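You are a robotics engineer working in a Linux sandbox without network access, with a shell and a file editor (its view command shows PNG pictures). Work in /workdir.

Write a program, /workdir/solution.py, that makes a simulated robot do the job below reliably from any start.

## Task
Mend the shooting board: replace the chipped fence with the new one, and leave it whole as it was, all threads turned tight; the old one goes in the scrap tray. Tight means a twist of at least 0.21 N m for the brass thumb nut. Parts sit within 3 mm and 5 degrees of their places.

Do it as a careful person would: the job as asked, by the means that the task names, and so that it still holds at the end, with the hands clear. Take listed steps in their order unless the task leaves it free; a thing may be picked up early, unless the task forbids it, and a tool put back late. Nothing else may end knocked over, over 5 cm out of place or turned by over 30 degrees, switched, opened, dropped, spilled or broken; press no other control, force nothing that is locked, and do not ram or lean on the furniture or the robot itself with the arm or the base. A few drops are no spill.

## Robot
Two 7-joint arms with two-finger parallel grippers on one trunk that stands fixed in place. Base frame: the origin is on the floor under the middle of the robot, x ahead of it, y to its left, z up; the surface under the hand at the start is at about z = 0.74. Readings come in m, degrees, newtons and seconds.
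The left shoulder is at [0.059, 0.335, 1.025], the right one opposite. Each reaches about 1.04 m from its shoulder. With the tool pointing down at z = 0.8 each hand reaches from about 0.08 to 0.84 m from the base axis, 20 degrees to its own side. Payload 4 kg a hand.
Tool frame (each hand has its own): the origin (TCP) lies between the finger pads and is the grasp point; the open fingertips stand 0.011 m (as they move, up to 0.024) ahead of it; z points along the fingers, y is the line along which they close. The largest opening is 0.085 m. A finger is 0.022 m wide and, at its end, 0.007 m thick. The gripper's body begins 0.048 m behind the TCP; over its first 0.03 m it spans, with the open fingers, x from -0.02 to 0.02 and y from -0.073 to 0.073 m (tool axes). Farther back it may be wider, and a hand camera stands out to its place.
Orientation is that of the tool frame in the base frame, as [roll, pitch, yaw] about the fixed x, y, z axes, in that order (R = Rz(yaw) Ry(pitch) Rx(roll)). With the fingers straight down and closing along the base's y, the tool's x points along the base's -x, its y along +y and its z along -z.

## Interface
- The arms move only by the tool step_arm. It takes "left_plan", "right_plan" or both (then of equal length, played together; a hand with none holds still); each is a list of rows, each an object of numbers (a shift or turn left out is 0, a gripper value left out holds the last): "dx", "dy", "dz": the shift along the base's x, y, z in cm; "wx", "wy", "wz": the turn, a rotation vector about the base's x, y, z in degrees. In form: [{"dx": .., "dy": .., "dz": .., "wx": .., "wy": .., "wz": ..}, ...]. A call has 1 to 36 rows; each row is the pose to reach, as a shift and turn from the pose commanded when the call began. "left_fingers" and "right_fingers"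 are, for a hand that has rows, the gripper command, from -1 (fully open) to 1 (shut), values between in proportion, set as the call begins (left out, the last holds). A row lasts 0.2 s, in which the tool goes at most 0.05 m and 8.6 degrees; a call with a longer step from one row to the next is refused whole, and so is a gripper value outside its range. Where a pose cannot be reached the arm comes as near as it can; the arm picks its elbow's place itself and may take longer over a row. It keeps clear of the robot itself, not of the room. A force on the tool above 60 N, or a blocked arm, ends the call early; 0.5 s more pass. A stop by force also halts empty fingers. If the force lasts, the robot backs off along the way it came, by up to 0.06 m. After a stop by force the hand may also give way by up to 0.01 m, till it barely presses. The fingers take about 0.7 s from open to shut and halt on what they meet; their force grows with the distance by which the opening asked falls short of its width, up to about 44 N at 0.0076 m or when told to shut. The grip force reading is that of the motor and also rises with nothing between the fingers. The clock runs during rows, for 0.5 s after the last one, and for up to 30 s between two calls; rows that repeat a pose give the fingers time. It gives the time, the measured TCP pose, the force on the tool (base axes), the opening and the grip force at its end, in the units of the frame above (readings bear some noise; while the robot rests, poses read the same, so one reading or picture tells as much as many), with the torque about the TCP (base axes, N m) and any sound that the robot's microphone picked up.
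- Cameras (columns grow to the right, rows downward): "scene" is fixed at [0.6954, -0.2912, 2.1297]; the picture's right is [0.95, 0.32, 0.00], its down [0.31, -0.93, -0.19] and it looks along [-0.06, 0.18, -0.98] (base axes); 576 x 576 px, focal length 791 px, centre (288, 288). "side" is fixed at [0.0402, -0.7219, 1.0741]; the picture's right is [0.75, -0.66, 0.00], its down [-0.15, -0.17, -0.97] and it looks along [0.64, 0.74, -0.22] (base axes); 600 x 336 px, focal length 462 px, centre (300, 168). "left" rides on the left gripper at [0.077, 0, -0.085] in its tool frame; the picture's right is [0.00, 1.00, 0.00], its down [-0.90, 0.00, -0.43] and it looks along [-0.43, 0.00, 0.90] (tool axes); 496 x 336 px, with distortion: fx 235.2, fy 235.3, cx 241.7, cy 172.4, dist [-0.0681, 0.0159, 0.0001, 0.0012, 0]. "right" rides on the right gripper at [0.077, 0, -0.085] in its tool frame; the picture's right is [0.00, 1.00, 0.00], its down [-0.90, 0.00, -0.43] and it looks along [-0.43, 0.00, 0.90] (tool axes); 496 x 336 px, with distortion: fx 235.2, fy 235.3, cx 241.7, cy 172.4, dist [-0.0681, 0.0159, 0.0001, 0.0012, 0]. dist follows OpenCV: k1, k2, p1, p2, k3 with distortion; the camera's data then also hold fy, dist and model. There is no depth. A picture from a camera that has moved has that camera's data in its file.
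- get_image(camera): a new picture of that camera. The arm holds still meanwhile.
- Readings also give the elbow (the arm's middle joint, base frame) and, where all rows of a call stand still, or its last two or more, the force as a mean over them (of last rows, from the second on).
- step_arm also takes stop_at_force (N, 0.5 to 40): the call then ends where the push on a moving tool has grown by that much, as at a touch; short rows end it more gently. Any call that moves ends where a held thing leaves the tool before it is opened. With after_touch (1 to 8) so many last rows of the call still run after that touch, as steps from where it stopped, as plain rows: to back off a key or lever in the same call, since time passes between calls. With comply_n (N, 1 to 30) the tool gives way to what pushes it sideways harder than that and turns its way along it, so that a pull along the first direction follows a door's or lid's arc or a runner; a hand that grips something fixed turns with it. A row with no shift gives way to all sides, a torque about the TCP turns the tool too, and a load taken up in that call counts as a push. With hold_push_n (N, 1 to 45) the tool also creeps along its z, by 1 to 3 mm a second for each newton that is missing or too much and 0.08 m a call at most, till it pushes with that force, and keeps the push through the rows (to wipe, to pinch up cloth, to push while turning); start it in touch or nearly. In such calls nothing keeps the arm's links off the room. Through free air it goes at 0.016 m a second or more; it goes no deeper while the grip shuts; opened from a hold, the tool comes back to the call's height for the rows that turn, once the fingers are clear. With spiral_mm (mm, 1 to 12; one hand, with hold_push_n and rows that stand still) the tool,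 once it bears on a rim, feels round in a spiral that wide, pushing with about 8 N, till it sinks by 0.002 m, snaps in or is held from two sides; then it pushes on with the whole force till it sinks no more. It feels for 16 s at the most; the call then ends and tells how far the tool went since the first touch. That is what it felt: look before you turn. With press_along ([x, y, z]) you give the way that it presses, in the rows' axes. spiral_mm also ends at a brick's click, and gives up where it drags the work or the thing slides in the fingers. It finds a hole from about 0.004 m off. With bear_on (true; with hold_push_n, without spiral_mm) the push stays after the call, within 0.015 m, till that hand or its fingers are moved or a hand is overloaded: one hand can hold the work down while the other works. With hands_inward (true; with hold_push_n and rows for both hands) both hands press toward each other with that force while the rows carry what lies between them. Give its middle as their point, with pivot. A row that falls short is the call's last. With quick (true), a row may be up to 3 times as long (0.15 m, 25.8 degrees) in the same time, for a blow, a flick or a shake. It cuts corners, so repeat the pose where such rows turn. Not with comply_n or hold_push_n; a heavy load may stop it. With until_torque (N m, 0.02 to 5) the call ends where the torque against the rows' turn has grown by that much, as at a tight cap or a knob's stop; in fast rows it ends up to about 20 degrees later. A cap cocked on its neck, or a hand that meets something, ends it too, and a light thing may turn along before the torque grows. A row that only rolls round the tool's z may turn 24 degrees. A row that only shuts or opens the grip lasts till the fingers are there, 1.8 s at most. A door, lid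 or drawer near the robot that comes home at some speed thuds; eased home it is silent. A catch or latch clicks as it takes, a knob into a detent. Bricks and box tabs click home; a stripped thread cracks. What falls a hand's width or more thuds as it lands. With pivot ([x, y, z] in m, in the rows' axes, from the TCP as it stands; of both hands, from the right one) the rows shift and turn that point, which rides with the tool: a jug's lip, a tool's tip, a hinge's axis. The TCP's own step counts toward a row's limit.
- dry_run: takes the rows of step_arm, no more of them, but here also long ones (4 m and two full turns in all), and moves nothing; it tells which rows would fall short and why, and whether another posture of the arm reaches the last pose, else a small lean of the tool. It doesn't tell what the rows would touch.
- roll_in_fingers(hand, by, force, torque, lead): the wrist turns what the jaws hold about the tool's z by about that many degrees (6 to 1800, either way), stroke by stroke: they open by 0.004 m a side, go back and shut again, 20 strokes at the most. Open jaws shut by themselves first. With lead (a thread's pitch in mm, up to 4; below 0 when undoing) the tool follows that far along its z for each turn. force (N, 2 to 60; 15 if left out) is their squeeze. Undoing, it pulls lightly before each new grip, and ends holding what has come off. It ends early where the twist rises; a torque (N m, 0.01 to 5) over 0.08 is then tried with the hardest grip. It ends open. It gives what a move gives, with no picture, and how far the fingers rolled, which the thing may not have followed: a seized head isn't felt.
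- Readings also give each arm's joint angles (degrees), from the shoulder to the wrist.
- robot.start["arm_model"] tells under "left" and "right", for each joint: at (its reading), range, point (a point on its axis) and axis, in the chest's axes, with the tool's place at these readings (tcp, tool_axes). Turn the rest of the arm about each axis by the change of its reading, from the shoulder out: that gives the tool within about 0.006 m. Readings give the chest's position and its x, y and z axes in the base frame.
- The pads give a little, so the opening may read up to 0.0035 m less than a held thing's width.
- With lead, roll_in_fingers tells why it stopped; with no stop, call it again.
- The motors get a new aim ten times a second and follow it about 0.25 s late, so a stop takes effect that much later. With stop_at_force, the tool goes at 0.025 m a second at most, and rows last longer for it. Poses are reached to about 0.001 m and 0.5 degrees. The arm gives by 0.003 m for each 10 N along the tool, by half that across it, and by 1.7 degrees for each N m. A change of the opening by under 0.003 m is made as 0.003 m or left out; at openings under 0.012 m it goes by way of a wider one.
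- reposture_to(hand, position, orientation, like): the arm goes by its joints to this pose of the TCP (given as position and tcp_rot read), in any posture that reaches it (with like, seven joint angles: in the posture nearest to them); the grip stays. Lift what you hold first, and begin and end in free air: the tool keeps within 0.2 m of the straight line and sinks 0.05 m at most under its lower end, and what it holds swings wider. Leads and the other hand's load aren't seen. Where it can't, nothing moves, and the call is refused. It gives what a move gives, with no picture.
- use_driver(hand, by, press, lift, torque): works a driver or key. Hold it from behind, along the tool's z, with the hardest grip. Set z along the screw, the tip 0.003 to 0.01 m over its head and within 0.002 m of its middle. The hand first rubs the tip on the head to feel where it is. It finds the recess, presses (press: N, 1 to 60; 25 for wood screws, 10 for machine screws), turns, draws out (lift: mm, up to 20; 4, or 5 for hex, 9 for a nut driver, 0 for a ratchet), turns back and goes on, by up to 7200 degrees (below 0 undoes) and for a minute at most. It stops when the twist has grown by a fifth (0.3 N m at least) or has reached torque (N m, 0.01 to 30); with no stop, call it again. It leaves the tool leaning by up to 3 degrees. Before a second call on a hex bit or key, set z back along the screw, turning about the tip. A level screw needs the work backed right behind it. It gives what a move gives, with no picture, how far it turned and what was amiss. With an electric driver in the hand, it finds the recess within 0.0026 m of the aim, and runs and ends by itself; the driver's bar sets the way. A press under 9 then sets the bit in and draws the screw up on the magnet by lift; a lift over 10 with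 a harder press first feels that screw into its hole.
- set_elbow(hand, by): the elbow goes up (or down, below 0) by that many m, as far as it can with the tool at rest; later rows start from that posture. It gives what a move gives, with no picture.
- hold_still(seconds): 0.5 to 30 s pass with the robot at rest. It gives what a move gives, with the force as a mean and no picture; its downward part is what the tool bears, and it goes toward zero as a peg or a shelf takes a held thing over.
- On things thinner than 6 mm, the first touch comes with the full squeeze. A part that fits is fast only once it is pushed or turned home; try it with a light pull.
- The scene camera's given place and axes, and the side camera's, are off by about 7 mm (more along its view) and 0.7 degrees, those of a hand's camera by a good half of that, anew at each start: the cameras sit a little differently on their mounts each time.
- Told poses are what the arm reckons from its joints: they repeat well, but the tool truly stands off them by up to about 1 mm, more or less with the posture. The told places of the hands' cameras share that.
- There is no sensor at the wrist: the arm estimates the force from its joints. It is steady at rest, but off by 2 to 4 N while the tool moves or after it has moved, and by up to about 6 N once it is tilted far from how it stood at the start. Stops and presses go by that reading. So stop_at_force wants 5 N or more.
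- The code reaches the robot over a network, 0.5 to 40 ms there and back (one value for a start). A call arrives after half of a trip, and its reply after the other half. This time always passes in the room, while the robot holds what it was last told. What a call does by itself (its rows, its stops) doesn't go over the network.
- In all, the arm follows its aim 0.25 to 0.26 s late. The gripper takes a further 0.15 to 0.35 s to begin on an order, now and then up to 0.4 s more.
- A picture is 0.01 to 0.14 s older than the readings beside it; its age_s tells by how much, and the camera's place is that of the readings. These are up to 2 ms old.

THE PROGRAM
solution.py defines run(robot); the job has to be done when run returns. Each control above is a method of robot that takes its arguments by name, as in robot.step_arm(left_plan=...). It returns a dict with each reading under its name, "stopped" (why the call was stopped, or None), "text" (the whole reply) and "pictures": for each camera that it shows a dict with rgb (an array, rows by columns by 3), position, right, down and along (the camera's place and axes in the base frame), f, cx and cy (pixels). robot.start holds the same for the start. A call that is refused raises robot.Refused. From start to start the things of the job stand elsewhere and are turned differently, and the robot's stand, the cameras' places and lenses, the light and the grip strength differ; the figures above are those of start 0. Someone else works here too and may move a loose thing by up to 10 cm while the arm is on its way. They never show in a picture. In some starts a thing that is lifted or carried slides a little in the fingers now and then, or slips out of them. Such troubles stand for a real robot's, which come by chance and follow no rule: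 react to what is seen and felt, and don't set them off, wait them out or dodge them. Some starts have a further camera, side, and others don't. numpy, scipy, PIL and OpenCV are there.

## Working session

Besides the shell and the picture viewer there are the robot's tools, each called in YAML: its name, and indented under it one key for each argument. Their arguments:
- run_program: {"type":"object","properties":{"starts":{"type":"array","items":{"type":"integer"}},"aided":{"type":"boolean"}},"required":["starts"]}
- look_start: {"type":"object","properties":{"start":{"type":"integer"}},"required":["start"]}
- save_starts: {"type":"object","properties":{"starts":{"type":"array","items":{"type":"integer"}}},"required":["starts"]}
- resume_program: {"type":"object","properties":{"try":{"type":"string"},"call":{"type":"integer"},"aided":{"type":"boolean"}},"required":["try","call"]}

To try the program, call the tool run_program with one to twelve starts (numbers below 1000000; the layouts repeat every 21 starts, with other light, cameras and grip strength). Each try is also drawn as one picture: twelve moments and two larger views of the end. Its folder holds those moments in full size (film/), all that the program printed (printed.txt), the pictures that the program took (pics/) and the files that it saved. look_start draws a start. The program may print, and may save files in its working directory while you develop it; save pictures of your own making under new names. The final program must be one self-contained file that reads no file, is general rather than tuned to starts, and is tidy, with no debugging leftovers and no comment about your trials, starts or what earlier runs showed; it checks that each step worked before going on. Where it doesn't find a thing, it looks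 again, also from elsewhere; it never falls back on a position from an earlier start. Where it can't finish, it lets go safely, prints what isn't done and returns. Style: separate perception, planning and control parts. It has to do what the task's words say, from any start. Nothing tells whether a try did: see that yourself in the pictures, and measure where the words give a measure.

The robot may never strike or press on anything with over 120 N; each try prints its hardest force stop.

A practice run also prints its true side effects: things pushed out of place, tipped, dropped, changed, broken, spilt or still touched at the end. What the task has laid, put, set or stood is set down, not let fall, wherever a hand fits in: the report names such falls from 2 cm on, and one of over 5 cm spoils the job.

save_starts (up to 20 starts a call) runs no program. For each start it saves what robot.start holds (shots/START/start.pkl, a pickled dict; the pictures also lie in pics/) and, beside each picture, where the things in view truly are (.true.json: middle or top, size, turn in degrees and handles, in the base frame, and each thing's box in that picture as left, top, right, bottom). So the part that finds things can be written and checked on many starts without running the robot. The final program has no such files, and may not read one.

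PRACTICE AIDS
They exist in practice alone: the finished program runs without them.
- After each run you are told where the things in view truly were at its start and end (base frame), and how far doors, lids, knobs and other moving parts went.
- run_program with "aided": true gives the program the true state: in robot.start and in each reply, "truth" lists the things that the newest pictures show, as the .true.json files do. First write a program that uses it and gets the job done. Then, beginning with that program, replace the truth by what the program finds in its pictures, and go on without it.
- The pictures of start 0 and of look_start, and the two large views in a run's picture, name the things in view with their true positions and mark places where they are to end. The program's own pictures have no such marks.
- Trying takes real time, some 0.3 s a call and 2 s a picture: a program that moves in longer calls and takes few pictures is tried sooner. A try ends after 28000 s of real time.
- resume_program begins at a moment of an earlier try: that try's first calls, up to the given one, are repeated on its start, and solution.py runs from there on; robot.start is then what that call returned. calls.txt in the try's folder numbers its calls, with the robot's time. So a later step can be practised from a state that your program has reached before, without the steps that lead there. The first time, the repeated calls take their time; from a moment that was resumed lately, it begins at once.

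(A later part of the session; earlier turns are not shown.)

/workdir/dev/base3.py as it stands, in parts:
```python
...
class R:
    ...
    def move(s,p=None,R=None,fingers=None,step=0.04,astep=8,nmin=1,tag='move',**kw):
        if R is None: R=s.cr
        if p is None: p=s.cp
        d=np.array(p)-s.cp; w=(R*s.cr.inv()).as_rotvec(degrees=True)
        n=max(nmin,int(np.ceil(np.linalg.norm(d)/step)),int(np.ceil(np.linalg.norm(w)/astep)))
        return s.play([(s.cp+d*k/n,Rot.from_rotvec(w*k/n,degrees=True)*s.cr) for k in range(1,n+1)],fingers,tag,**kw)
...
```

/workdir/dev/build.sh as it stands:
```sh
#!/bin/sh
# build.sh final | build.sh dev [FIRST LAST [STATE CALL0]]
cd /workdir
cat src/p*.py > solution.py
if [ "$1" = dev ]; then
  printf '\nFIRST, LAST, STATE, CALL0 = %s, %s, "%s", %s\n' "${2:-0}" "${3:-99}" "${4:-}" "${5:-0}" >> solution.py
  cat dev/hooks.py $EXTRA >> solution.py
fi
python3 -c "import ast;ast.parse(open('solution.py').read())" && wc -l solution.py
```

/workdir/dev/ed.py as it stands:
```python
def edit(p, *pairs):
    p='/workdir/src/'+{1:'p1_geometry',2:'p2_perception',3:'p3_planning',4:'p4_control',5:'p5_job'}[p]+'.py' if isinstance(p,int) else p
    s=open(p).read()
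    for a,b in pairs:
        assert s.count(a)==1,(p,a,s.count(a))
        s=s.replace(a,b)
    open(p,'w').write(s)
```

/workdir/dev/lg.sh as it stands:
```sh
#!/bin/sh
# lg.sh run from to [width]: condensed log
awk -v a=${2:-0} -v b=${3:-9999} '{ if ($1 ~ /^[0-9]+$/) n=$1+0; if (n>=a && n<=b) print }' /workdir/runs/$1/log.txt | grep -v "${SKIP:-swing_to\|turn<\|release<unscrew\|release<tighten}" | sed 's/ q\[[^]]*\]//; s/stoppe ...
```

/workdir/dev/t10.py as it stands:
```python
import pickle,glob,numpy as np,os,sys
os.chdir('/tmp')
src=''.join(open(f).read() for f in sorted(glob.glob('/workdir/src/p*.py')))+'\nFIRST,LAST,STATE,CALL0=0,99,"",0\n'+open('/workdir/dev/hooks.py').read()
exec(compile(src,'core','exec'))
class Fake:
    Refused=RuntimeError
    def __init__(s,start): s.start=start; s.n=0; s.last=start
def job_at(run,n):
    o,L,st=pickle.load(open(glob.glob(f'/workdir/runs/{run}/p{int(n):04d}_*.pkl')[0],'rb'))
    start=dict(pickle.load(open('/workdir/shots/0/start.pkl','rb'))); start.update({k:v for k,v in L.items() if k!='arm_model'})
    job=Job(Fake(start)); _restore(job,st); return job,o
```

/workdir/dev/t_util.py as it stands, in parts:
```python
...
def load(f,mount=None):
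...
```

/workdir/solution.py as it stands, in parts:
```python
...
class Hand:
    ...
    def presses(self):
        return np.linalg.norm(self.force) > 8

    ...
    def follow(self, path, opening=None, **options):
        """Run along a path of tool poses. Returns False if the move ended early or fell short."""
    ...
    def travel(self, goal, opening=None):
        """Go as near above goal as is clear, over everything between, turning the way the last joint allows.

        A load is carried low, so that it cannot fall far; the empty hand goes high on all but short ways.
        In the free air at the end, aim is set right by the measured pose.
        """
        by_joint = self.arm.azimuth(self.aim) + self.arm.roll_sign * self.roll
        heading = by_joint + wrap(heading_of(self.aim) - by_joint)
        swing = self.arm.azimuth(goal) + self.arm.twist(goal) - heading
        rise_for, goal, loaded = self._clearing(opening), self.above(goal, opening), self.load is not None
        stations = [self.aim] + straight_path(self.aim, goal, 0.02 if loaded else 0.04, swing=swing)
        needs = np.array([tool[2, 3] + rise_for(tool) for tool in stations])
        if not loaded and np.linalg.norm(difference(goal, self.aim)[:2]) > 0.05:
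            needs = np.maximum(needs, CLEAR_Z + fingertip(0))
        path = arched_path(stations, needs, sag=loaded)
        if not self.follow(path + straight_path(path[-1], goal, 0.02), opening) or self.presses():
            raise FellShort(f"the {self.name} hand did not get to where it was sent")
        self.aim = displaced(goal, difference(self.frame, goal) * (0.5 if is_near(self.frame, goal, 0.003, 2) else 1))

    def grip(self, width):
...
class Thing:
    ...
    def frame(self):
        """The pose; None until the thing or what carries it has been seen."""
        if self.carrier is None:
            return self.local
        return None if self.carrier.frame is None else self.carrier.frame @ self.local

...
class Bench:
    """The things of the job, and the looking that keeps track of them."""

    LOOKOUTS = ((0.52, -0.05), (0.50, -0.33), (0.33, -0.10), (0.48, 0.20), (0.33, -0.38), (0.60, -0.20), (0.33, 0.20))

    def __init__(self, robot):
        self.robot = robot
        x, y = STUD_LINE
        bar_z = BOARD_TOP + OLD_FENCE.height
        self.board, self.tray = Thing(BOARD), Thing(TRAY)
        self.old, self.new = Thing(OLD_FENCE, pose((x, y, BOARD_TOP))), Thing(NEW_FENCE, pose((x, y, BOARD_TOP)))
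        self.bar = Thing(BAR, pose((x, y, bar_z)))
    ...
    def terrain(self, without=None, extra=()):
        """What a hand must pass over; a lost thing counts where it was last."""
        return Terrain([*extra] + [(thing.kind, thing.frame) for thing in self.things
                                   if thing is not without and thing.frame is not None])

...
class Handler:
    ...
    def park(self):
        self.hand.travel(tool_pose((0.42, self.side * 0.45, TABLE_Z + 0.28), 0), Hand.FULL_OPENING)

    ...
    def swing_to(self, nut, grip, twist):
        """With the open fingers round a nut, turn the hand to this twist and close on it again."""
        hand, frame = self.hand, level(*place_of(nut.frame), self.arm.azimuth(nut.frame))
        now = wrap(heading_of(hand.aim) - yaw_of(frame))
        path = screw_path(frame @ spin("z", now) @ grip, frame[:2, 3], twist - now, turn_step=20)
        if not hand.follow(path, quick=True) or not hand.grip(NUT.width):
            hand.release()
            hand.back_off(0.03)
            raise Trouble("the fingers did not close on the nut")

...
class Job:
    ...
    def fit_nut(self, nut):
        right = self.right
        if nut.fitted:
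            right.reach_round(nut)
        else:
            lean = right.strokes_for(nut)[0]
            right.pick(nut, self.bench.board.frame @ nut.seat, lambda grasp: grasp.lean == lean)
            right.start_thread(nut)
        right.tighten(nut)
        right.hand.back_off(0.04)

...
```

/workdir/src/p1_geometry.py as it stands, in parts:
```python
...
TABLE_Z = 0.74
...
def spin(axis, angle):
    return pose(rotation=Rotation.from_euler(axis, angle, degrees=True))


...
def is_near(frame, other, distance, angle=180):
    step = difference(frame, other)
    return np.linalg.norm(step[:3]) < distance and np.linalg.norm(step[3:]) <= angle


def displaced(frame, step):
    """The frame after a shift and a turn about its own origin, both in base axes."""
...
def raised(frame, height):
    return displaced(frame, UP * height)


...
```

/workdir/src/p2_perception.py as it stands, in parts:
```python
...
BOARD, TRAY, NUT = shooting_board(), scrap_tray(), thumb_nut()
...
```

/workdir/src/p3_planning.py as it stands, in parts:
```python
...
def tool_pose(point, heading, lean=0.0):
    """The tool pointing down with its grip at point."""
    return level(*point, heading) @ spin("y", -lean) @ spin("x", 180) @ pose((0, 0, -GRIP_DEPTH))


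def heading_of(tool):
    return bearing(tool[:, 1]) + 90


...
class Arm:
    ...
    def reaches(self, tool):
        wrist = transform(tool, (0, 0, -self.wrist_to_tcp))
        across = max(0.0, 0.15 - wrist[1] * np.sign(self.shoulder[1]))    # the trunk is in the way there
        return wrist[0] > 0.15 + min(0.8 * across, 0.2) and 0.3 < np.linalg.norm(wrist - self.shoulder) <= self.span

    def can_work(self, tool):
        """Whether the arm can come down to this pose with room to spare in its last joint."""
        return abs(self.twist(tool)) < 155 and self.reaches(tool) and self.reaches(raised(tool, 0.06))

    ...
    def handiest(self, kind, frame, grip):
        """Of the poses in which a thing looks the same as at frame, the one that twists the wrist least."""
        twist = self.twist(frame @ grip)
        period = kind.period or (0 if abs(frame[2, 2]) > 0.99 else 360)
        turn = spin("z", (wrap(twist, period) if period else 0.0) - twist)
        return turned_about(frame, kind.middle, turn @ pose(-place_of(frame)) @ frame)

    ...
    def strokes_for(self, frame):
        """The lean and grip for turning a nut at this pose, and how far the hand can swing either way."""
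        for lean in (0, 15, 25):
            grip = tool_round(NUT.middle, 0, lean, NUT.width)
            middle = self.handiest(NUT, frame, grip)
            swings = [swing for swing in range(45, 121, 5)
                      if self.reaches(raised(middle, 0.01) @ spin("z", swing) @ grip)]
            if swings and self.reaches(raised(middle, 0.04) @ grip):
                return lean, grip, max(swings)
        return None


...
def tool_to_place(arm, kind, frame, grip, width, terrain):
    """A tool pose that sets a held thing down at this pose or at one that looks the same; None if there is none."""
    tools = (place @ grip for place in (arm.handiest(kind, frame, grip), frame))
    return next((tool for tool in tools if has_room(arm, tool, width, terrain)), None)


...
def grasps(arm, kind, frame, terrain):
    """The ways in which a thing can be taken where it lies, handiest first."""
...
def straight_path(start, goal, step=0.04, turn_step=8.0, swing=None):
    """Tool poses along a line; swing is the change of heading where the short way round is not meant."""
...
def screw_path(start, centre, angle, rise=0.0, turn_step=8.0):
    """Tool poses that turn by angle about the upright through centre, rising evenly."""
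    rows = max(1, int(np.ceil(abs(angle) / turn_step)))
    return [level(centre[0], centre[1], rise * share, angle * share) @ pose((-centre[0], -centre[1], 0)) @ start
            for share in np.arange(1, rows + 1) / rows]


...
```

View /workdir/out/a.png

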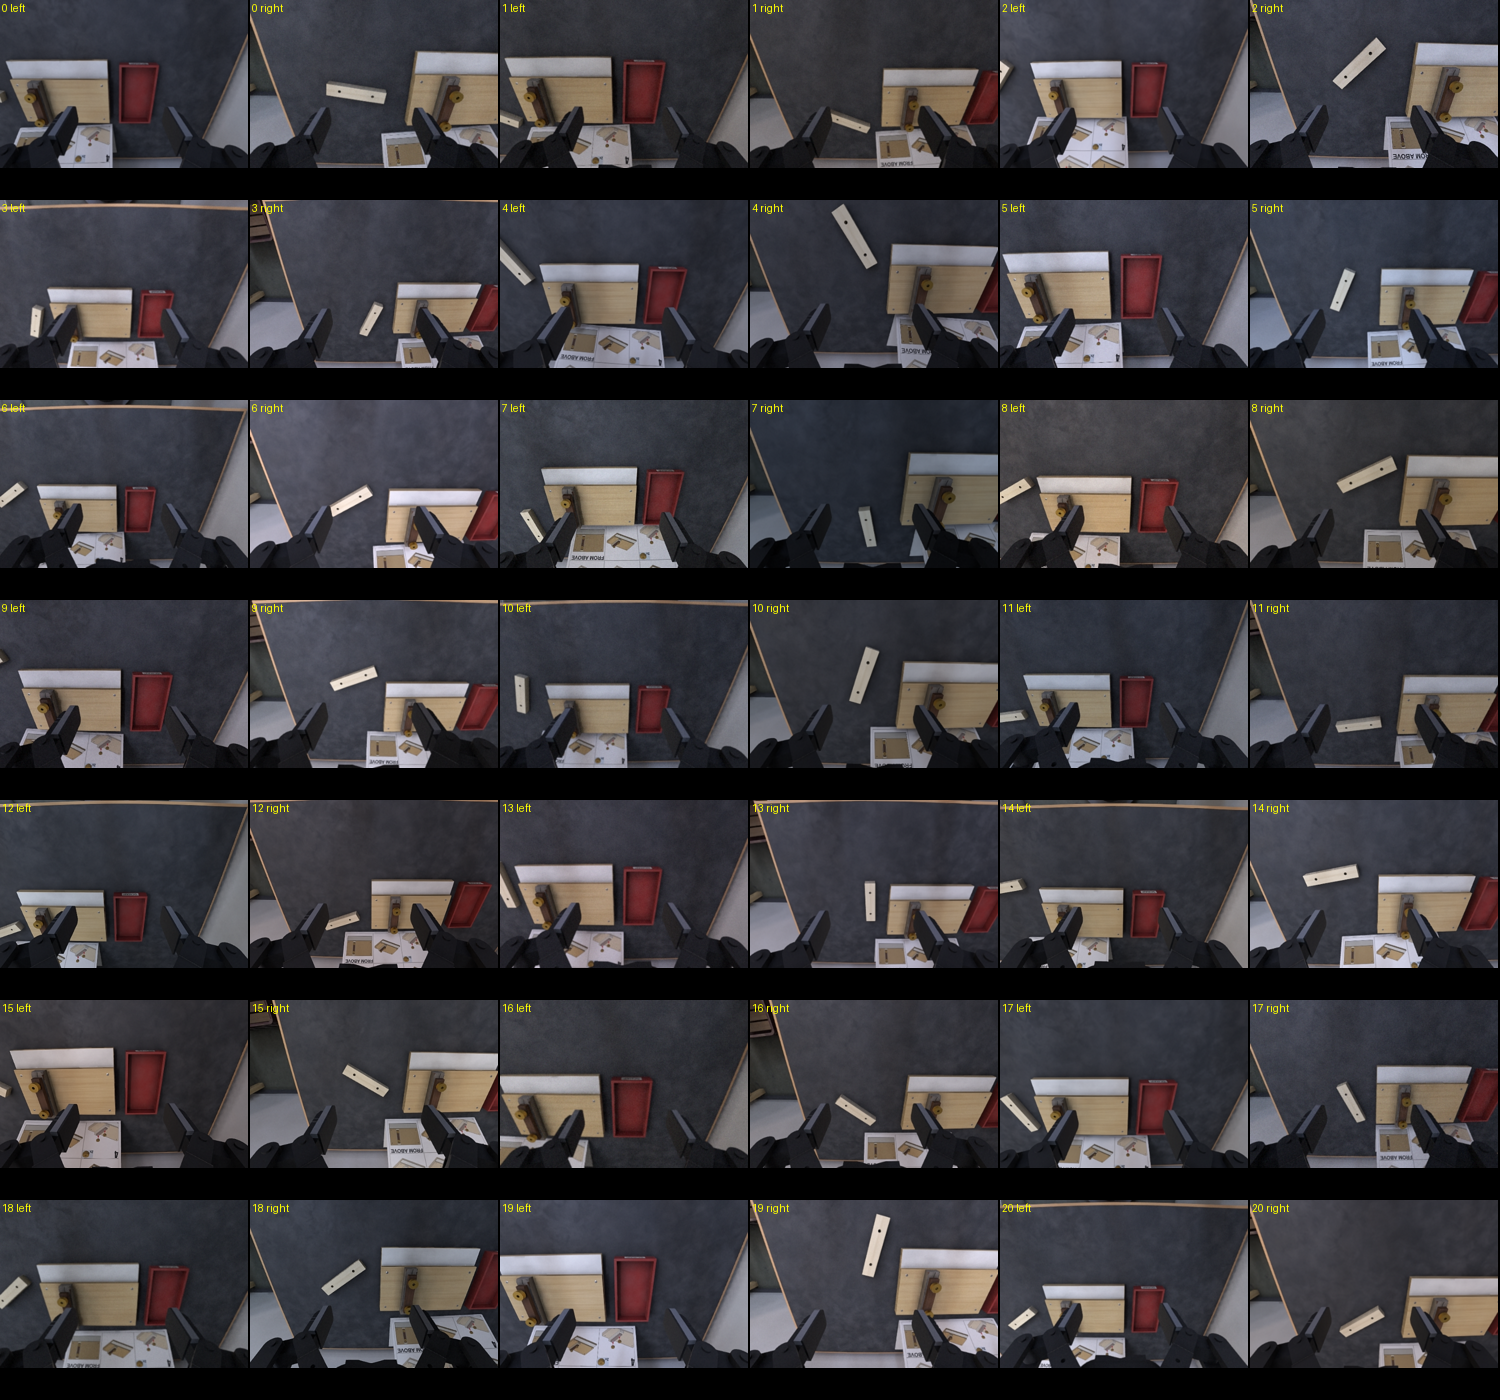

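```bash
cd /workdir && dev/lg.sh 019_start1 255 300 220; python3 - <<'E'
import pickle,glob,numpy as np
for r in ('019_start1','019_start3','019_start4','018_start0'):
    ys=[]
    for f in sorted(glob.glob(f'/workdir/runs/{r}/p0*_left.pkl')):
        o,L,st=pickle.load(open(f,'rb')); ys.append((round(L['left_elbow'][1],3),round(L['left_position'][1],3)))
    print(r,ys)
E
```

```text
 255 502s r ease_down<slide_on<fit_block n1 p[672.0,-134.3,822.6] h0 e[0.4,-0.1,0.3,0.1,-0.1,-0.0] F[-0.8,-0.6,-0.4] Tz0.11 o25.8/41  
 256 503s r ease_down<slide_on<fit_block n1 p[671.6,-134.0,822.3] h0 e[-0.0,0.2,1.5,0.1,-0.1,-0.0] F[-0.9,-2.9,4.2] Tz0.15 o25.8/42  
 257 504s r ease_down<slide_on<fit_block n1 p[671.8,-133.9,822.3] h0 e[0.2,0.3,3.0,0.1,-0.2,-0.0] F[-0.3,-1.8,6.0] Tz0.17 o25.8/41  
 258 506s r set_fingers<release<fit_block n1 p[671.7,-133.9,822.3] h0 e[0.1,0.3,3.0,0.1,-0.1,-0.0] F[-1.3,-0.5,3.2] Tz0.1 o36.9/0  
 259 507s r move<back_off<fit_block n6 p[671.7,-134.1,879.2] h0 e[-0.0,0.0,-0.1,0.1,-0.2,-0.0] F[-0.6,-3.3,-0.2] Tz0.03 o36.9/0  
 260 PIC right new[670,-135,784]/-90/0 bar[671,-134,803]/-90/0 nut[629,-66,780]/40/0 nut[699,-66,780]/36/0 chi[645,196,758]/-90/0 board[640,-65,781]/-90/0 tray[645,197,756]/-90/0
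       fit see_board board s0.98 c0.97/0.00 m[640.9,-64.0,756.1] y0.5 t0 d[-0.0,-0.0,0.1,0.0,-0.0,0.0]
       fit is_seen_in_place clamping bar s0.88 c0.98/0.00 m[672.3,-133.1,804.0] y0.6 t0 d[0.8,0.7,0.9,0.0,-0.1,0.1]
==== screw on and tighten the far nut at call 260 t=507 real=519
 261 509s r travel<find<pick n4 p[701.9,-62.7,854.5] h23 e[-0.1,0.7,-0.3,-0.1,0.1,0.2] F[-1.3,-2.3,1.0] Tz0.19 o55.5/0  
 262 PIC right new[670,-135,784]/-90/0 bar[671,-134,803]/-90/0 nut[629,-66,780]/40/0 nut[699,-66,780]/36/0 chi[645,196,758]/-90/0 board[640,-65,781]/-90/0 tray[645,197,756]/-90/0
       fit see_lying nut s0.98 c1.00/0.00 m[701.1,-64.6,781.7] y11.2 t0 d[-0.9,-1.2,0.9,-0.0,0.0,-0.0]
 263 511s r travel<reach_down<take n2 p[700.2,-65.1,834.0] h23 e[-0.4,-0.3,0.4,-0.1,-0.0,0.2] F[-2.3,-0.8,2.3] Tz0.02 o47.5/0  
 264 514s r move<reach_down<take n9 p[700.7,-64.7,798.4] h22 e[0.1,0.1,-0.1,-0.1,0.1,-0.3] F[-0.1,-0.9,1.0] Tz0.2 o47.5/0  
 265 515s r set_fingers<grip<take n1 p[700.8,-64.7,798.4] h22 e[0.2,0.1,-0.1,-0.1,-0.0,-0.3] F[-0.7,-0.7,1.0] Tz0.21 o28.9/42  
 266 517s r move<lift<take n6 p[700.8,-65.0,822.0] h22 e[0.0,-0.3,0.1,0.0,-0.0,-0.3] F[0.2,-3.2,0.8] Tz0.06 o28.9/41  
 267 PIC right new[670,-135,784]/-90/0 bar[671,-134,803]/-90/0 nut[629,-66,780]/40/0 nut[700,-66,804]/37/0 chi[645,196,758]/-90/0 board[640,-65,781]/-90/0 tray[645,197,756]/-90/0
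       fit see_load nut s1.00 c1.00/0.00 m[700.8,-65.1,804.9] y22.7 t0 d[0.1,-0.0,0.5,-0.1,0.3,-0.0]
 268 520s r travel<carry_over<set_right n13 p[670.3,-200.1,821.2] h12 e[-0.3,-0.3,-0.8,-0.0,-0.1,-0.3] F[-2.3,-1.7,1.3] Tz0.22 o28.9/42  
 269 PIC right new[670,-135,784]/-90/0 bar[671,-134,803]/-90/0 nut[629,-66,780]/40/0 nut[669,-201,804]/26/0 chi[645,196,758]/-90/0 board[640,-65,781]/-90/0 tray[645,197,756]/-90/0
       fit see_load nut s0.97 c1.00/0.00 m[670.5,-199.8,804.5] y12.4 t0 d[0.0,0.4,0.4,-0.0,0.2,-0.0]
 270 523s r move<set_down<set_right n12 p[671.0,-200.8,798.3] h12 e[0.6,-0.7,0.1,-0.0,0.3,-0.1] F[-3.2,-0.9,2.3] Tz0.13 o28.9/41  STOP11 the force on the tool changed by as much as was asked
 271 524s r set_fingers<release<set_down n1 p[671.1,-200.8,798.3] h12 e[0.7,-0.7,0.1,-0.0,0.3,-0.1] F[-2.8,-1.0,2.0] Tz0.13 o39.9/0  
 272 526s r move<back_off<set_down n5 p[670.7,-200.8,853.8] h12 e[0.7,-0.7,0.6,0.0,0.2,-0.1] F[-1.5,-0.6,0.7] Tz-0.06 o39.9/0  
 273 PIC right new[670,-135,784]/-90/0 bar[671,-134,803]/-90/0 nut[629,-66,780]/40/0 nut[670,-202,780]/26/0 chi[645,196,758]/-90/0 board[640,-65,781]/-90/0 tray[645,197,756]/-90/0
       fit see_lying nut s0.98 c1.00/0.00 m[671.4,-200.5,781.3] y12.6 t0 d[0.8,-0.7,0.6,-0.0,0.1,-0.0]
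 274 527s r travel<find<pick n2 p[671.5,-201.0,854.4] h12 e[0.4,-0.4,-0.3,0.2,0.2,-0.1] F[-0.5,-0.9,0.2] Tz0.0 o55.9/0  
 275 PIC right new[670,-135,784]/-90/0 bar[671,-134,803]/-90/0 nut[629,-66,780]/40/0 nut[670,-202,780]/26/0 chi[645,196,758]/-90/0 board[640,-65,781]/-90/0 tray[645,197,756]/-90/0
       fit see_lying nut s0.98 c1.00/0.00 m[671.5,-200.5,781.7] y15.3 t0 d[0.4,0.1,1.0,-0.0,0.0,-0.0]
 276 529s r travel<reach_down<take n2 p[670.9,-200.8,834.1] h12 e[-0.1,-0.2,0.4,0.0,-0.1,-0.1] F[-0.6,-0.9,1.2] Tz0.15 o46.7/0  
 277 532s r move<reach_down<take n9 p[671.7,-200.5,798.0] h12 e[0.7,0.1,-0.5,-0.1,-0.0,-0.1] F[-0.6,-1.2,1.8] Tz0.13 o46.7/0  
 278 534s r set_fingers<grip<take n1 p[671.7,-200.5,798.2] h12 e[0.7,0.1,-0.3,-0.1,-0.1,-0.1] F[-0.5,-1.0,1.4] Tz0.1 o28.9/42  
 279 535s r move<lift<take n6 p[671.2,-200.6,822.0] h12 e[-0.5,-0.1,0.1,-0.1,-0.1,-0.1] F[-1.4,-1.0,0.5] Tz0.05 o28.9/42  
 280 PIC right new[670,-135,784]/-90/0 bar[671,-134,803]/-90/0 nut[629,-66,780]/40/0 nut[669,-201,804]/27/1 chi[645,196,758]/-90/0 board[640,-65,781]/-90/0 tray[645,197,756]/-90/0
       fit see_load nut s1.00 c1.00/0.00 m[670.5,-200.6,804.8] y12.3 t0 d[-0.0,0.2,0.3,0.0,0.2,-0.0]
 281 536s r travel<carry_over<set_right n2 p[671.2,-200.5,821.7] h12 e[-0.4,0.1,-0.2,0.0,0.2,-0.1] F[-1.4,-0.9,0.3] Tz0.05 o28.9/42  
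 282 PIC right new[670,-135,784]/-90/0 bar[671,-134,803]/-90/0 nut[629,-66,780]/40/0 nut[669,-201,804]/27/1 chi[645,196,758]/-90/0 board[640,-65,781]/-90/0 tray[645,197,756]/-90/0
       fit see_load nut s1.00 c1.00/0.00 m[670.6,-200.6,804.8] y12.3 t0 d[0.0,-0.1,0.3,0.0,0.2,-0.0]
 283 539s r move<set_down<set_right n12 p[671.6,-200.6,798.2] h12 e[0.1,-0.0,-0.1,-0.2,-0.1,-0.1] F[1.1,-0.9,2.4] Tz0.14 o28.9/42  STOP11 the force on the tool changed by as much as was asked
 284 540s r set_fingers<release<set_down n1 p[671.6,-200.6,798.2] h12 e[0.1,-0.0,-0.1,-0.2,-0.1,-0.1] F[1.4,-0.6,2.4] Tz0.14 o39.9/0  
 285 542s r move<back_off<set_down n5 p[670.7,-200.4,853.4] h12 e[-0.4,0.1,0.1,-0.2,-0.1,-0.2] F[-1.9,0.3,0.6] Tz0.04 o39.9/0  
 286 PIC right new[670,-135,784]/-90/0 bar[671,-134,803]/-90/0 nut[629,-66,780]/40/0 nut[670,-201,780]/27/0 chi[645,196,758]/-90/0 board[640,-65,781]/-90/0 tray[645,197,756]/-90/0
       fit see_lying nut s0.98 c1.00/0.00 m[671.2,-200.4,781.6] y12.3 t0 d[0.2,0.2,0.9,-0.0,0.0,-0.0]
 287 543s r travel<find<pick n2 p[671.2,-200.5,854.5] h13 e[0.4,0.0,-0.2,-0.1,-0.1,0.4] F[0.0,-2.0,0.0] Tz0.14 o55.9/0  
 288 PIC right new[670,-135,784]/-90/0 bar[671,-134,803]/-90/0 nut[629,-66,780]/40/0 nut[670,-201,780]/27/0 chi[645,196,758]/-90/0 board[640,-65,781]/-90/0 tray[645,197,756]/-90/0
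       fit see_lying nut s0.98 c1.00/0.00 m[671.3,-200.4,781.6] y42.0 t0 d[0.5,0.2,0.9,-0.0,0.0,0.0]
 289 545s r travel<reach_down<take n2 p[670.0,-200.3,833.5] h12 e[-0.9,0.2,-0.2,0.0,0.0,-0.1] F[0.1,-1.4,1.4] Tz0.04 o46.7/0  
 290 547s r move<reach_down<take n9 p[670.6,-200.8,798.3] h12 e[-0.3,-0.3,-0.2,-0.1,-0.0,-0.2] F[-1.9,-1.0,3.0] Tz0.2 o46.7/0  
 291 549s r set_fingers<grip<take n1 p[670.7,-200.8,798.6] h12 e[-0.2,-0.3,0.1,-0.1,-0.1,-0.2] F[-2.0,-1.0,3.2] Tz0.18 o28.9/42  
 292 551s r move<lift<take n6 p[671.1,-200.6,822.0] h12 e[0.4,0.2,0.1,0.0,-0.1,-0.2] F[-0.8,-0.8,-0.5] Tz0.01 o28.9/42  
 293 PIC right new[670,-135,784]/-90/0 bar[671,-134,803]/-90/0 nut[629,-66,780]/40/0 nut[670,-201,804]/27/0 chi[645,196,758]/-90/0 board[640,-65,781]/-90/0 tray[645,197,756]/-90/0
       fit see_load nut s1.00 c1.00/0.00 m[671.6,-200.3,804.4] y12.3 t0 d[0.3,0.2,0.3,-0.0,0.2,0.0]
 294 552s r travel<carry_over<set_right n2 p[670.9,-200.7,821.7] h12 e[0.6,0.0,-0.2,-0.1,0.3,-0.2] F[-0.9,-0.8,-0.5] Tz0.01 o28.9/42  
 295 PIC right new[670,-135,784]/-90/0 bar[671,-134,803]/-90/0 nut[629,-66,780]/40/0 nut[670,-201,803]/27/0 chi[645,196,758]/-90/0 board[640,-65,781]/-90/0 tray[645,197,756]/-90/0
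       fit see_load nut s1.00 c1.00/0.00 m[671.5,-200.4,804.3] y12.3 t0 d[0.1,0.0,0.1,-0.0,0.1,0.0]
 296 555s r move<set_down<set_right n12 p[670.5,-200.3,798.7] h12 e[0.2,0.4,0.0,0.2,-0.4,-0.2] F[-1.8,-0.1,2.7] Tz0.28 o28.9/41  STOP10 the force on the tool changed by as much as was asked
 297 556s r set_fingers<release<set_down n1 p[670.5,-200.4,798.7] h12 e[0.2,0.3,0.0,0.2,-0.4,-0.2] F[-1.9,-0.1,2.1] Tz0.27 o39.9/0  
 298 557s r move<back_off<set_down n5 p[669.8,-201.1,854.0] h12 e[-0.2,-0.4,0.3,0.2,-0.5,-0.2] F[-0.6,-0.8,-0.2] Tz0.02 o39.9/0  
 299 PIC right new[670,-135,784]/-90/0 bar[671,-134,803]/-90/0 nut[629,-66,780]/40/0 nut[670,-201,780]/27/0 chi[645,196,758]/-90/0 board[640,-65,781]/-90/0 tray[645,197,756]/-90/0
       fit see_lying nut s0.98 c1.00/0.00 m[671.5,-199.5,781.7] y12.5 t0 d[0.6,0.9,1.0,-0.0,0.0,-0.0]
 300 558s r travel<find<pick n2 p[670.2,-200.2,854.7] h13 e[-0.8,-0.6,-0.0,0.4,-0.2,0.2] F[-0.2,0.2,1.1] Tz-0.02 o55.9/0  
019_start1 [(0.21, 0.031), (0.191, 0.016), (0.086, -0.093), (0.178, -0.051), (0.256, 0.199), (0.147, 0.003), (0.151, 0.006), (0.148, 0.006), (0.25, 0.197), (0.253, 0.196)]
019_start3 [(0.225, 0.088), (0.19, 0.058), (0.105, -0.04), (0.164, -0.051), (0.267, 0.246), (0.156, 0.052), (0.156, 0.053), (0.156, 0.053), (0.255, 0.247), (0.256, 0.246)]
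019_start4 [(0.283, 0.134), (0.22, 0.109), (0.105, 0.002), (0.158, -0.05), (0.274, 0.298), (0.176, 0.103), (0.177, 0.105), (0.17, 0.105), (0.273, 0.297), (0.275, 0.297)]
018_start0 [(0.288, 0.245), (0.289, 0.245), (0.29, 0.245), (0.291, 0.245)]
```

```bash
cd /workdir && python3 - <<'E'
exec(open('dev/t10.py').read())
job,o=job_at('019_start1',262)
r=job.right; nut=job.bench.nuts[1]; goal=job.bench.board.frame@nut.seat
print(r.strokes_for(nut)[0], r.strokes_for(nut)[2])
T=job.bench.terrain(nut)
for g in list(r.grasps(nut))[:8]:
    print(g.lean, round(heading_of(g.tool)), tool_to_place(r.arm,NUT,goal,g.grip,g.width,T) is not None, r.arm.can_work(r.arm.handiest(NUT,goal,g.grip)@g.grip))
E
python3 - <<'E'
exec(open('/workdir/dev/ed.py').read())
edit(3,("if swings and self.reaches(raised(middle, 0.04) @ grip):","if swings and self.can_work(middle @ grip):"),
("""        if 0.29 < x - kind.length / 2 and x + kind.length / 2 < board[0, 3] + 0.13 and abs(y) < 0.55 \\
                and min(""","""        if 0.29 < x - kind.length / 2 and x + kind.length / 2 < board[0, 3] + 0.13 and abs(y - board[1, 3]) < 0.42 \\
                and min("""))
edit(4,("""        if not self.follow(path + straight_path(path[-1], goal, 0.02), opening) or self.presses():
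            raise FellShort""","""        if not self.follow(path + straight_path(path[-1], goal, 0.02), opening) or self.presses():
            if self.presses():
                self.move(displaced(self.frame, 0.025 * self.force / np.linalg.norm(self.force)), step=0.01)
            raise FellShort"""))
edit(5,("(0.48, 0.20), (0.33, -0.38), (0.60, -0.20), (0.33, 0.20))","(0.52, 0.12), (0.33, -0.38), (0.60, -0.20), (0.33, 0.15))"),
("tool_pose((0.42, self.side * 0.45, TABLE_Z + 0.28), 0)","tool_pose((0.38, self.arm.shoulder[1], TABLE_Z + 0.28), 0)"),
("lambda grasp: grasp.lean == lean)","lambda grasp: lean <= grasp.lean <= 25)"),
("""        path = screw_path(frame @ spin("z", now) @ grip, frame[:2, 3], twist - now, turn_step=20)
""","""        start = frame @ spin("z", now) @ grip
        path = [] if is_near(start, hand.aim, 0.01, 4) else straight_path(hand.aim, start, 0.005, 5)
        path += screw_path(start, frame[:2, 3], twist - now, turn_step=20)
"""))
E
cd /workdir && dev/build.sh dev 0 99
```

```text
0 120
0 23 False False
8 23 True True
0 -7 False False
0 53 False False
15 23 True True
8 -7 True True
8 53 True True
0 -37 False False
1705 solution.py
```

run_program:
  starts: [1,12,14,15,16,17,18,19,20,10,6,9]
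  aided: true

```text
start 1: the program ran to its end; ended at 894 s after 447 calls; force stops 0; side effects: none; picture: runs/020_start1/film.png
truly, at the start (base frame, m): new fence middle [0.751, -0.366, 0.752], turned -26.0 degrees; clamping bar middle [0.67, -0.135, 0.803], turned -90.0 degrees; brass thumb nut middle [0.62, -0.135, 0.818], turned -90.0 degrees; brass thumb nut middle [0.72, -0.135, 0.818], turned -90.0 degrees; chipped fence middle [0.67, -0.135, 0.784], turned -90.0 degrees; scrap tray top [0.645, 0.197, 0.746], turned -90.0 degrees; scrap tray middle [0.645, 0.197, 0.756], turned -90.0 degrees; shooting board middle [0.64, -0.065, 0.781], turned -90.0 degrees; shooting board leaflet middle [0.901, -0.038, 0.873], turned -86.0 degrees
truly, at the end (base frame, m): new fence middle [0.67, -0.135, 0.784], turned -90.0 degrees; clamping bar middle [0.67, -0.135, 0.803], turned -90.0 degrees; brass thumb nut middle [0.62, -0.135, 0.818], turned -107.0 degrees; brass thumb nut middle [0.72, -0.135, 0.818], turned 159.0 degrees; chipped fence middle [0.645, 0.197, 0.758], turned -90.0 degrees; scrap tray top [0.645, 0.197, 0.746], turned -90.0 degrees; scrap tray middle [0.645, 0.197, 0.756], turned -90.0 degrees
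The board is mended.
sim 893.6 calls 447 real 1022

start 12: the program ran to its end; ended at 537 s after 237 calls; force stops 0; side effects: none; picture: runs/020_start12/film.png
truly, at the start (base frame, m): new fence middle [0.781, -0.425, 0.752], turned -158.0 degrees; clamping bar middle [0.72, -0.185, 0.803], turned -90.0 degrees; brass thumb nut middle [0.67, -0.185, 0.818], turned -90.0 degrees; brass thumb nut middle [0.77, -0.185, 0.818], turned -90.0 degrees; chipped fence middle [0.72, -0.185, 0.784], turned -90.0 degrees; scrap tray top [0.695, 0.147, 0.746], turned -90.0 degrees; scrap tray middle [0.695, 0.147, 0.756], turned -90.0 degrees; shooting board middle [0.69, -0.115, 0.781], turned -90.0 degrees
truly, at the end (base frame, m): new fence middle [0.781, -0.425, 0.752], turned -158.0 degrees; clamping bar middle [0.721, -0.25, 0.779], turned -90.0 degrees; brass thumb nut middle [0.68, -0.115, 0.78], turned 34.0 degrees; brass thumb nut middle [0.75, -0.115, 0.78], turned -77.0 degrees; chipped fence middle [0.72, -0.045, 0.784], turned -90.0 degrees; scrap tray top [0.695, 0.147, 0.746], turned -90.0 degrees
Trouble: the views of the board do not agree.
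Trouble: the views of the board do not agree.
Trouble: the views of the board do not agree.
Trouble: the views of the board do not agree.
Trouble: the views of the board do not agree.
Trouble: the views of the board do not agree.
Trouble: the views of the board do not agree.
Trouble: the views of the board do not agree.
Not done: lay the chipped fence in the scrap tray; fit the new fence; fit the clamping bar; screw on and tighten the far nut; screw on and tighten the near nut; check the mended board.
sim 537.4 calls 237 real 593

start 14: the program ran to its end; ended at 1010 s after 552 calls; force stops 0; side effects: none; picture: runs/020_start14/film.png
truly, at the start (base frame, m): new fence middle [0.567, -0.385, 0.752], turned -170.0 degrees; clamping bar middle [0.72, -0.135, 0.803], turned -90.0 degrees; brass thumb nut middle [0.67, -0.135, 0.818], turned -90.0 degrees; brass thumb nut middle [0.77, -0.135, 0.818], turned -90.0 degrees; chipped fence middle [0.72, -0.135, 0.784], turned -90.0 degrees; scrap tray top [0.695, 0.197, 0.746], turned -90.0 degrees; shooting board middle [0.69, -0.065, 0.781], turned -90.0 degrees; scrap tray middle [0.695, 0.197, 0.756], turned -90.0 degrees
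truly, at the end (base frame, m): new fence middle [0.72, -0.136, 0.784], turned -90.0 degrees; clamping bar middle [0.721, -0.135, 0.803], turned -90.0 degrees; brass thumb nut middle [0.678, -0.084, 0.78], turned 37.0 degrees; brass thumb nut middle [0.77, -0.135, 0.818], turned -52.0 degrees; chipped fence middle [0.696, 0.196, 0.758], turned -90.0 degrees; scrap tray top [0.695, 0.197, 0.746], turned -90.0 degrees; scrap tray middle [0.695, 0.197, 0.756], turned -90.0 degrees
Trouble: the thumb nut left the fingers.
Trouble: the thumb nut is nowhere to be seen.
Trouble: the thumb nut is nowhere to be seen.
Trouble: the thumb nut is nowhere to be seen.
Trouble: the thumb nut is nowhere to be seen.
Trouble: the thumb nut is nowhere to be seen.
Trouble: the thumb nut is nowhere to be seen.
Trouble: the thumb nut is nowhere to be seen.
Not done: screw on and tighten the near nut; check the mended board.
sim 1009.6 calls 552 real 1163

start 15: the program ran to its end; ended at 475 s after 281 calls; force stops 0; side effects: shoot worn is still touched; picture: runs/020_start15/film.png
truly, at the start (base frame, m): new fence middle [0.575, -0.281, 0.752], turned -33.0 degrees; clamping bar middle [0.62, -0.035, 0.803], turned -90.0 degrees; brass thumb nut middle [0.57, -0.035, 0.818], turned -90.0 degrees; brass thumb nut middle [0.67, -0.035, 0.818], turned -90.0 degrees; chipped fence middle [0.62, -0.035, 0.784], turned -90.0 degrees; scrap tray top [0.595, 0.297, 0.746], turned -90.0 degrees; scrap tray middle [0.595, 0.297, 0.756], turned -90.0 degrees; shooting board middle [0.59, 0.035, 0.781], turned -90.0 degrees
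truly, at the end (base frame, m): new fence middle [0.575, -0.281, 0.752], turned -33.0 degrees; clamping bar middle [0.62, -0.103, 0.779], turned -90.0 degrees; brass thumb nut middle [0.58, 0.034, 0.78], turned 35.0 degrees; brass thumb nut middle [0.65, 0.035, 0.78], turned 47.0 degrees; chipped fence middle [0.492, 0.242, 0.785], turned -90.0 degrees; scrap tray top [0.595, 0.297, 0.746], turned -90.0 degrees; scrap tray middle [0.595, 0.297, 0.756], turned -90.0 degrees; shooting board middle [0.59, 0.034, 0.781], turned -90.0 degrees; shooting board leaflet middle [0.862, 0.01, 0.873], turned -90.0 degrees
Trouble: the chipped fence did not come to rest where it should.
Trouble: the right hand did not get to where it was sent.
Trouble: the chipped fence did not come to rest where it should.
Trouble: the right hand did not get to where it was sent.
Trouble: there is no room for the chipped fence.
Trouble: the right hand did not get to where it was sent.
Trouble: the right hand did not get to where it was sent.
Trouble: the right hand did not get to where it was sent.
Trouble: the right hand did not get to where it was sent.
Trouble: the right hand did not get to where it was sent.
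Trouble: there is no room for the chipped fence.
Trouble: the right hand did not get to where it was sent.
Trouble: there is no room for the chipped fence.
Trouble: the right hand did not get to where it was sent.
Trouble: there is no room for the chipped fence.
Trouble: there is no room for the chipped fence.
Trouble: the right hand did not get to where it was sent.
Trouble: the right hand did not get to where it was sent.
Trouble: there is no room for the chipped fence.
Trouble: there is no room for the chipped fence.
Trouble: there is no room for the chipped fence.
Trouble: the right hand did not get to where it was sent.
Trouble: the right hand did not get to where it was sent.
Trouble: the right hand did not get to where it was sent.
Not done: take off the chipped fence; lay the chipped fence in the scrap tray; fit the new fence; fit the clamping bar; screw on and tighten the far nut; screw on and tighten the near nut; check the mended board.
sim 475.5 calls 281 real 565

start 16: the program ran to its end; ended at 542 s after 239 calls; force stops 0; side effects: none; picture: runs/020_start16/film.png
truly, at the start (base frame, m): new fence middle [0.723, -0.474, 0.752], turned 140.0 degrees; clamping bar middle [0.72, -0.185, 0.803], turned -90.0 degrees; brass thumb nut middle [0.67, -0.185, 0.818], turned -90.0 degrees; brass thumb nut middle [0.77, -0.185, 0.818], turned -90.0 degrees; chipped fence middle [0.72, -0.185, 0.784], turned -90.0 degrees; scrap tray top [0.695, 0.147, 0.746], turned -90.0 degrees; scrap tray middle [0.695, 0.147, 0.756], turned -90.0 degrees; shooting board middle [0.69, -0.115, 0.781], turned -90.0 degrees
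truly, at the end (base frame, m): new fence middle [0.723, -0.474, 0.752], turned 140.0 degrees; clamping bar middle [0.72, -0.25, 0.779], turned -90.0 degrees; brass thumb nut middle [0.68, -0.115, 0.78], turned 35.0 degrees; brass thumb nut middle [0.753, -0.115, 0.78], turned -87.0 degrees; chipped fence middle [0.72, -0.044, 0.784], turned -90.0 degrees; scrap tray top [0.695, 0.147, 0.746], turned -90.0 degrees
Trouble: the views of the board do not agree.
Trouble: the views of the board do not agree.
Trouble: the views of the board do not agree.
Trouble: the views of the board do not agree.
Trouble: the views of the board do not agree.
Trouble: the views of the board do not agree.
Trouble: the views of the board do not agree.
Trouble: the views of the board do not agree.
Not done: lay the chipped fence in the scrap tray; fit the new fence; fit the clamping bar; screw on and tighten the far nut; screw on and tighten the near nut; check the mended board.
sim 542.2 calls 239 real 644

start 17: the program ran to its end; ended at 816 s after 411 calls; force stops 0; side effects: none; picture: runs/020_start17/film.png
truly, at the start (base frame, m): new fence middle [0.671, -0.325, 0.752], turned 111.0 degrees; clamping bar middle [0.67, -0.135, 0.803], turned -90.0 degrees; brass thumb nut middle [0.62, -0.135, 0.818], turned -90.0 degrees; brass thumb nut middle [0.72, -0.135, 0.818], turned -90.0 degrees; chipped fence middle [0.67, -0.135, 0.784], turned -90.0 degrees; scrap tray top [0.645, 0.197, 0.746], turned -90.0 degrees; scrap tray middle [0.645, 0.197, 0.756], turned -90.0 degrees; shooting board middle [0.64, -0.065, 0.781], turned -90.0 degrees
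truly, at the end (base frame, m): new fence middle [0.668, -0.136, 0.784], turned 90.0 degrees; clamping bar middle [0.669, -0.135, 0.803], turned -90.0 degrees; brass thumb nut middle [0.619, -0.136, 0.818], turned 10.0 degrees; brass thumb nut middle [0.719, -0.136, 0.818], turned 9.0 degrees; chipped fence middle [0.645, 0.197, 0.758], turned -90.0 degrees; scrap tray top [0.645, 0.197, 0.746], turned -90.0 degrees; scrap tray middle [0.645, 0.197, 0.756], turned -90.0 degrees
The board is mended.
sim 816.3 calls 411 real 998

start 18: the program ran to its end; ended at 844 s after 436 calls; force stops 0; side effects: none; picture: runs/020_start18/film.png
truly, at the start (base frame, m): new fence middle [0.575, -0.316, 0.752], turned 35.0 degrees; clamping bar middle [0.62, -0.085, 0.803], turned -90.0 degrees; brass thumb nut middle [0.57, -0.085, 0.818], turned -90.0 degrees; brass thumb nut middle [0.67, -0.085, 0.818], turned -90.0 degrees; chipped fence middle [0.62, -0.085, 0.784], turned -90.0 degrees; scrap tray top [0.595, 0.247, 0.746], turned -90.0 degrees; shooting board middle [0.59, -0.015, 0.781], turned -90.0 degrees; scrap tray middle [0.595, 0.247, 0.756], turned -90.0 degrees
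truly, at the end (base frame, m): new fence middle [0.618, -0.087, 0.784], turned 89.0 degrees; clamping bar middle [0.619, -0.086, 0.803], turned -90.0 degrees; brass thumb nut middle [0.568, -0.086, 0.818], turned 13.0 degrees; brass thumb nut middle [0.668, -0.087, 0.818], turned 13.0 degrees; chipped fence middle [0.596, 0.247, 0.758], turned -90.0 degrees; scrap tray top [0.595, 0.247, 0.746], turned -90.0 degrees; scrap tray middle [0.595, 0.247, 0.756], turned -90.0 degrees
The board is mended.
sim 844.1 calls 436 real 984

start 19: the program ran to its end; ended at 805 s after 385 calls; force stops 0; side effects: none; picture: runs/020_start19/film.png
truly, at the start (base frame, m): new fence middle [0.469, -0.213, 0.752], turned 76.0 degrees; clamping bar middle [0.62, -0.035, 0.803], turned -90.0 degrees; brass thumb nut middle [0.57, -0.035, 0.818], turned -90.0 degrees; brass thumb nut middle [0.67, -0.035, 0.818], turned -90.0 degrees; chipped fence middle [0.62, -0.035, 0.784], turned -90.0 degrees; scrap tray top [0.595, 0.297, 0.746], turned -90.0 degrees; scrap tray middle [0.595, 0.297, 0.756], turned -90.0 degrees; shooting board middle [0.59, 0.035, 0.781], turned -90.0 degrees; shooting board leaflet middle [0.857, 0.105, 0.873], turned -90.0 degrees
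truly, at the end (base frame, m): new fence middle [0.621, -0.034, 0.784], turned 90.0 degrees; clamping bar middle [0.621, -0.034, 0.803], turned -90.0 degrees; brass thumb nut middle [0.579, 0.035, 0.78], turned 33.0 degrees; brass thumb nut middle [0.65, 0.036, 0.78], turned 38.0 degrees; chipped fence middle [0.595, 0.297, 0.758], turned -90.0 degrees; scrap tray top [0.595, 0.297, 0.746], turned -90.0 degrees; scrap tray middle [0.595, 0.297, 0.756], turned -90.0 degrees
Trouble: the thumb nut is nowhere to be seen.
Trouble: the thumb nut is nowhere to be seen.
Trouble: the thumb nut is nowhere to be seen.
Trouble: the thumb nut is nowhere to be seen.
Trouble: the thumb nut is nowhere to be seen.
Trouble: the thumb nut is nowhere to be seen.
Trouble: the thumb nut is nowhere to be seen.
Trouble: the thumb nut is nowhere to be seen.
Not done: screw on and tighten the far nut; screw on and tighten the near nut; check the mended board.
sim 805.3 calls 385 real 920

start 20: the program ran to its end; ended at 548 s after 249 calls; force stops 0; side effects: none; picture: runs/020_start20/film.png
truly, at the start (base frame, m): new fence middle [0.748, -0.388, 0.752], turned -145.0 degrees; clamping bar middle [0.72, -0.135, 0.803], turned -90.0 degrees; brass thumb nut middle [0.67, -0.135, 0.818], turned -90.0 degrees; brass thumb nut middle [0.77, -0.135, 0.818], turned -90.0 degrees; chipped fence middle [0.72, -0.135, 0.784], turned -90.0 degrees; scrap tray top [0.695, 0.197, 0.746], turned -90.0 degrees; shooting board middle [0.69, -0.065, 0.781], turned -90.0 degrees; scrap tray middle [0.695, 0.197, 0.756], turned -90.0 degrees
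truly, at the end (base frame, m): new fence middle [0.748, -0.388, 0.752], turned -145.0 degrees; clamping bar middle [0.721, -0.201, 0.779], turned -90.0 degrees; brass thumb nut middle [0.68, -0.064, 0.78], turned 39.0 degrees; brass thumb nut middle [0.75, -0.064, 0.78], turned -23.0 degrees; chipped fence middle [0.72, 0.005, 0.784], turned -90.0 degrees; scrap tray top [0.695, 0.197, 0.746], turned -90.0 degrees; scrap tray middle [0.695, 0.197, 0.756], turned -90.0 degrees
Trouble: the views of the board do not agree.
Trouble: the views of the board do not agree.
Trouble: the views of the board do not agree.
Trouble: the views of the board do not agree.
Trouble: the views of the board do not agree.
Trouble: the views of the board do not agree.
Trouble: the views of the board do not agree.
Trouble: the views of the board do not agree.
Not done: lay the chipped fence in the scrap tray; fit the new fence; fit the clamping bar; screw on and tighten the far nut; screw on and tighten the near nut; check the mended board.
sim 548.1 calls 249 real 610

start 10: the program ran to its end; ended at 1129 s after 706 calls; force stops 0; side effects: none; picture: runs/020_start10/film.png
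truly, at the start (base frame, m): new fence middle [0.568, -0.2, 0.752], turned 71.0 degrees; clamping bar middle [0.67, 0.015, 0.803], turned -90.0 degrees; brass thumb nut middle [0.62, 0.015, 0.818], turned -90.0 degrees; brass thumb nut middle [0.72, 0.015, 0.818], turned -90.0 degrees; chipped fence middle [0.67, 0.015, 0.784], turned -90.0 degrees; scrap tray top [0.645, 0.347, 0.746], turned -90.0 degrees; shooting board middle [0.64, 0.085, 0.781], turned -90.0 degrees; scrap tray middle [0.645, 0.347, 0.756], turned -90.0 degrees; shooting board leaflet middle [0.875, 0.034, 0.873], turned -90.0 degrees
truly, at the end (base frame, m): new fence middle [0.671, 0.015, 0.784], turned 90.0 degrees; clamping bar middle [0.671, 0.015, 0.803], turned -90.0 degrees; brass thumb nut middle [0.621, 0.015, 0.818], turned 2.0 degrees; brass thumb nut middle [0.721, 0.015, 0.818], turned -6.0 degrees; chipped fence middle [0.645, 0.347, 0.758], turned -90.0 degrees; scrap tray top [0.645, 0.347, 0.746], turned -90.0 degrees; scrap tray middle [0.645, 0.347, 0.756], turned -90.0 degrees
The board is mended.
sim 1128.6 calls 706 real 1312

start 6: the program ran to its end; ended at 571 s after 260 calls; force stops 0; side effects: none; picture: runs/020_start6/film.png
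truly, at the start (base frame, m): new fence middle [0.617, -0.373, 0.752], turned 32.0 degrees; clamping bar middle [0.72, -0.135, 0.803], turned -90.0 degrees; brass thumb nut middle [0.67, -0.135, 0.818], turned -90.0 degrees; brass thumb nut middle [0.77, -0.135, 0.818], turned -90.0 degrees; chipped fence middle [0.72, -0.135, 0.784], turned -90.0 degrees; scrap tray top [0.695, 0.197, 0.746], turned -90.0 degrees; shooting board middle [0.69, -0.065, 0.781], turned -90.0 degrees; scrap tray middle [0.695, 0.197, 0.756], turned -90.0 degrees
truly, at the end (base frame, m): new fence middle [0.617, -0.373, 0.752], turned 32.0 degrees; clamping bar middle [0.721, -0.2, 0.779], turned -90.0 degrees; brass thumb nut middle [0.68, -0.065, 0.78], turned 38.0 degrees; brass thumb nut middle [0.75, -0.065, 0.78], turned 97.0 degrees; chipped fence middle [0.72, 0.005, 0.784], turned -90.0 degrees; scrap tray top [0.695, 0.197, 0.746], turned -90.0 degrees; scrap tray middle [0.695, 0.197, 0.756], turned -90.0 degrees
Trouble: the views of the board do not agree.
Trouble: the views of the board do not agree.
Trouble: the views of the board do not agree.
Trouble: the views of the board do not agree.
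Trouble: the views of the board do not agree.
Trouble: the views of the board do not agree.
Trouble: the views of the board do not agree.
Trouble: the views of the board do not agree.
Not done: lay the chipped fence in the scrap tray; fit the new fence; fit the clamping bar; screw on and tighten the far nut; screw on and tighten the near nut; check the mended board.
sim 570.9 calls 260 real 652

start 9: the program ran to its end; ended at 901 s after 482 calls; force stops 0; side effects: none; picture: runs/020_start9/film.png
truly, at the start (base frame, m): new fence middle [0.553, -0.356, 0.752], turned 20.0 degrees; clamping bar middle [0.72, -0.135, 0.803], turned -90.0 degrees; brass thumb nut middle [0.67, -0.135, 0.818], turned -90.0 degrees; brass thumb nut middle [0.77, -0.135, 0.818], turned -90.0 degrees; chipped fence middle [0.72, -0.135, 0.784], turned -90.0 degrees; scrap tray top [0.695, 0.197, 0.746], turned -90.0 degrees; scrap tray middle [0.695, 0.197, 0.756], turned -90.0 degrees; shooting board middle [0.69, -0.065, 0.781], turned -90.0 degrees
truly, at the end (base frame, m): new fence middle [0.718, -0.136, 0.784], turned 89.0 degrees; clamping bar middle [0.718, -0.136, 0.803], turned -91.0 degrees; brass thumb nut middle [0.668, -0.136, 0.818], turned 9.0 degrees; brass thumb nut middle [0.768, -0.137, 0.818], turned -51.0 degrees; chipped fence middle [0.696, 0.197, 0.758], turned -90.0 degrees; scrap tray top [0.695, 0.197, 0.746], turned -90.0 degrees; scrap tray middle [0.695, 0.197, 0.756], turned -90.0 degrees
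The board is mended.
sim 900.8 calls 482 real 1035
```

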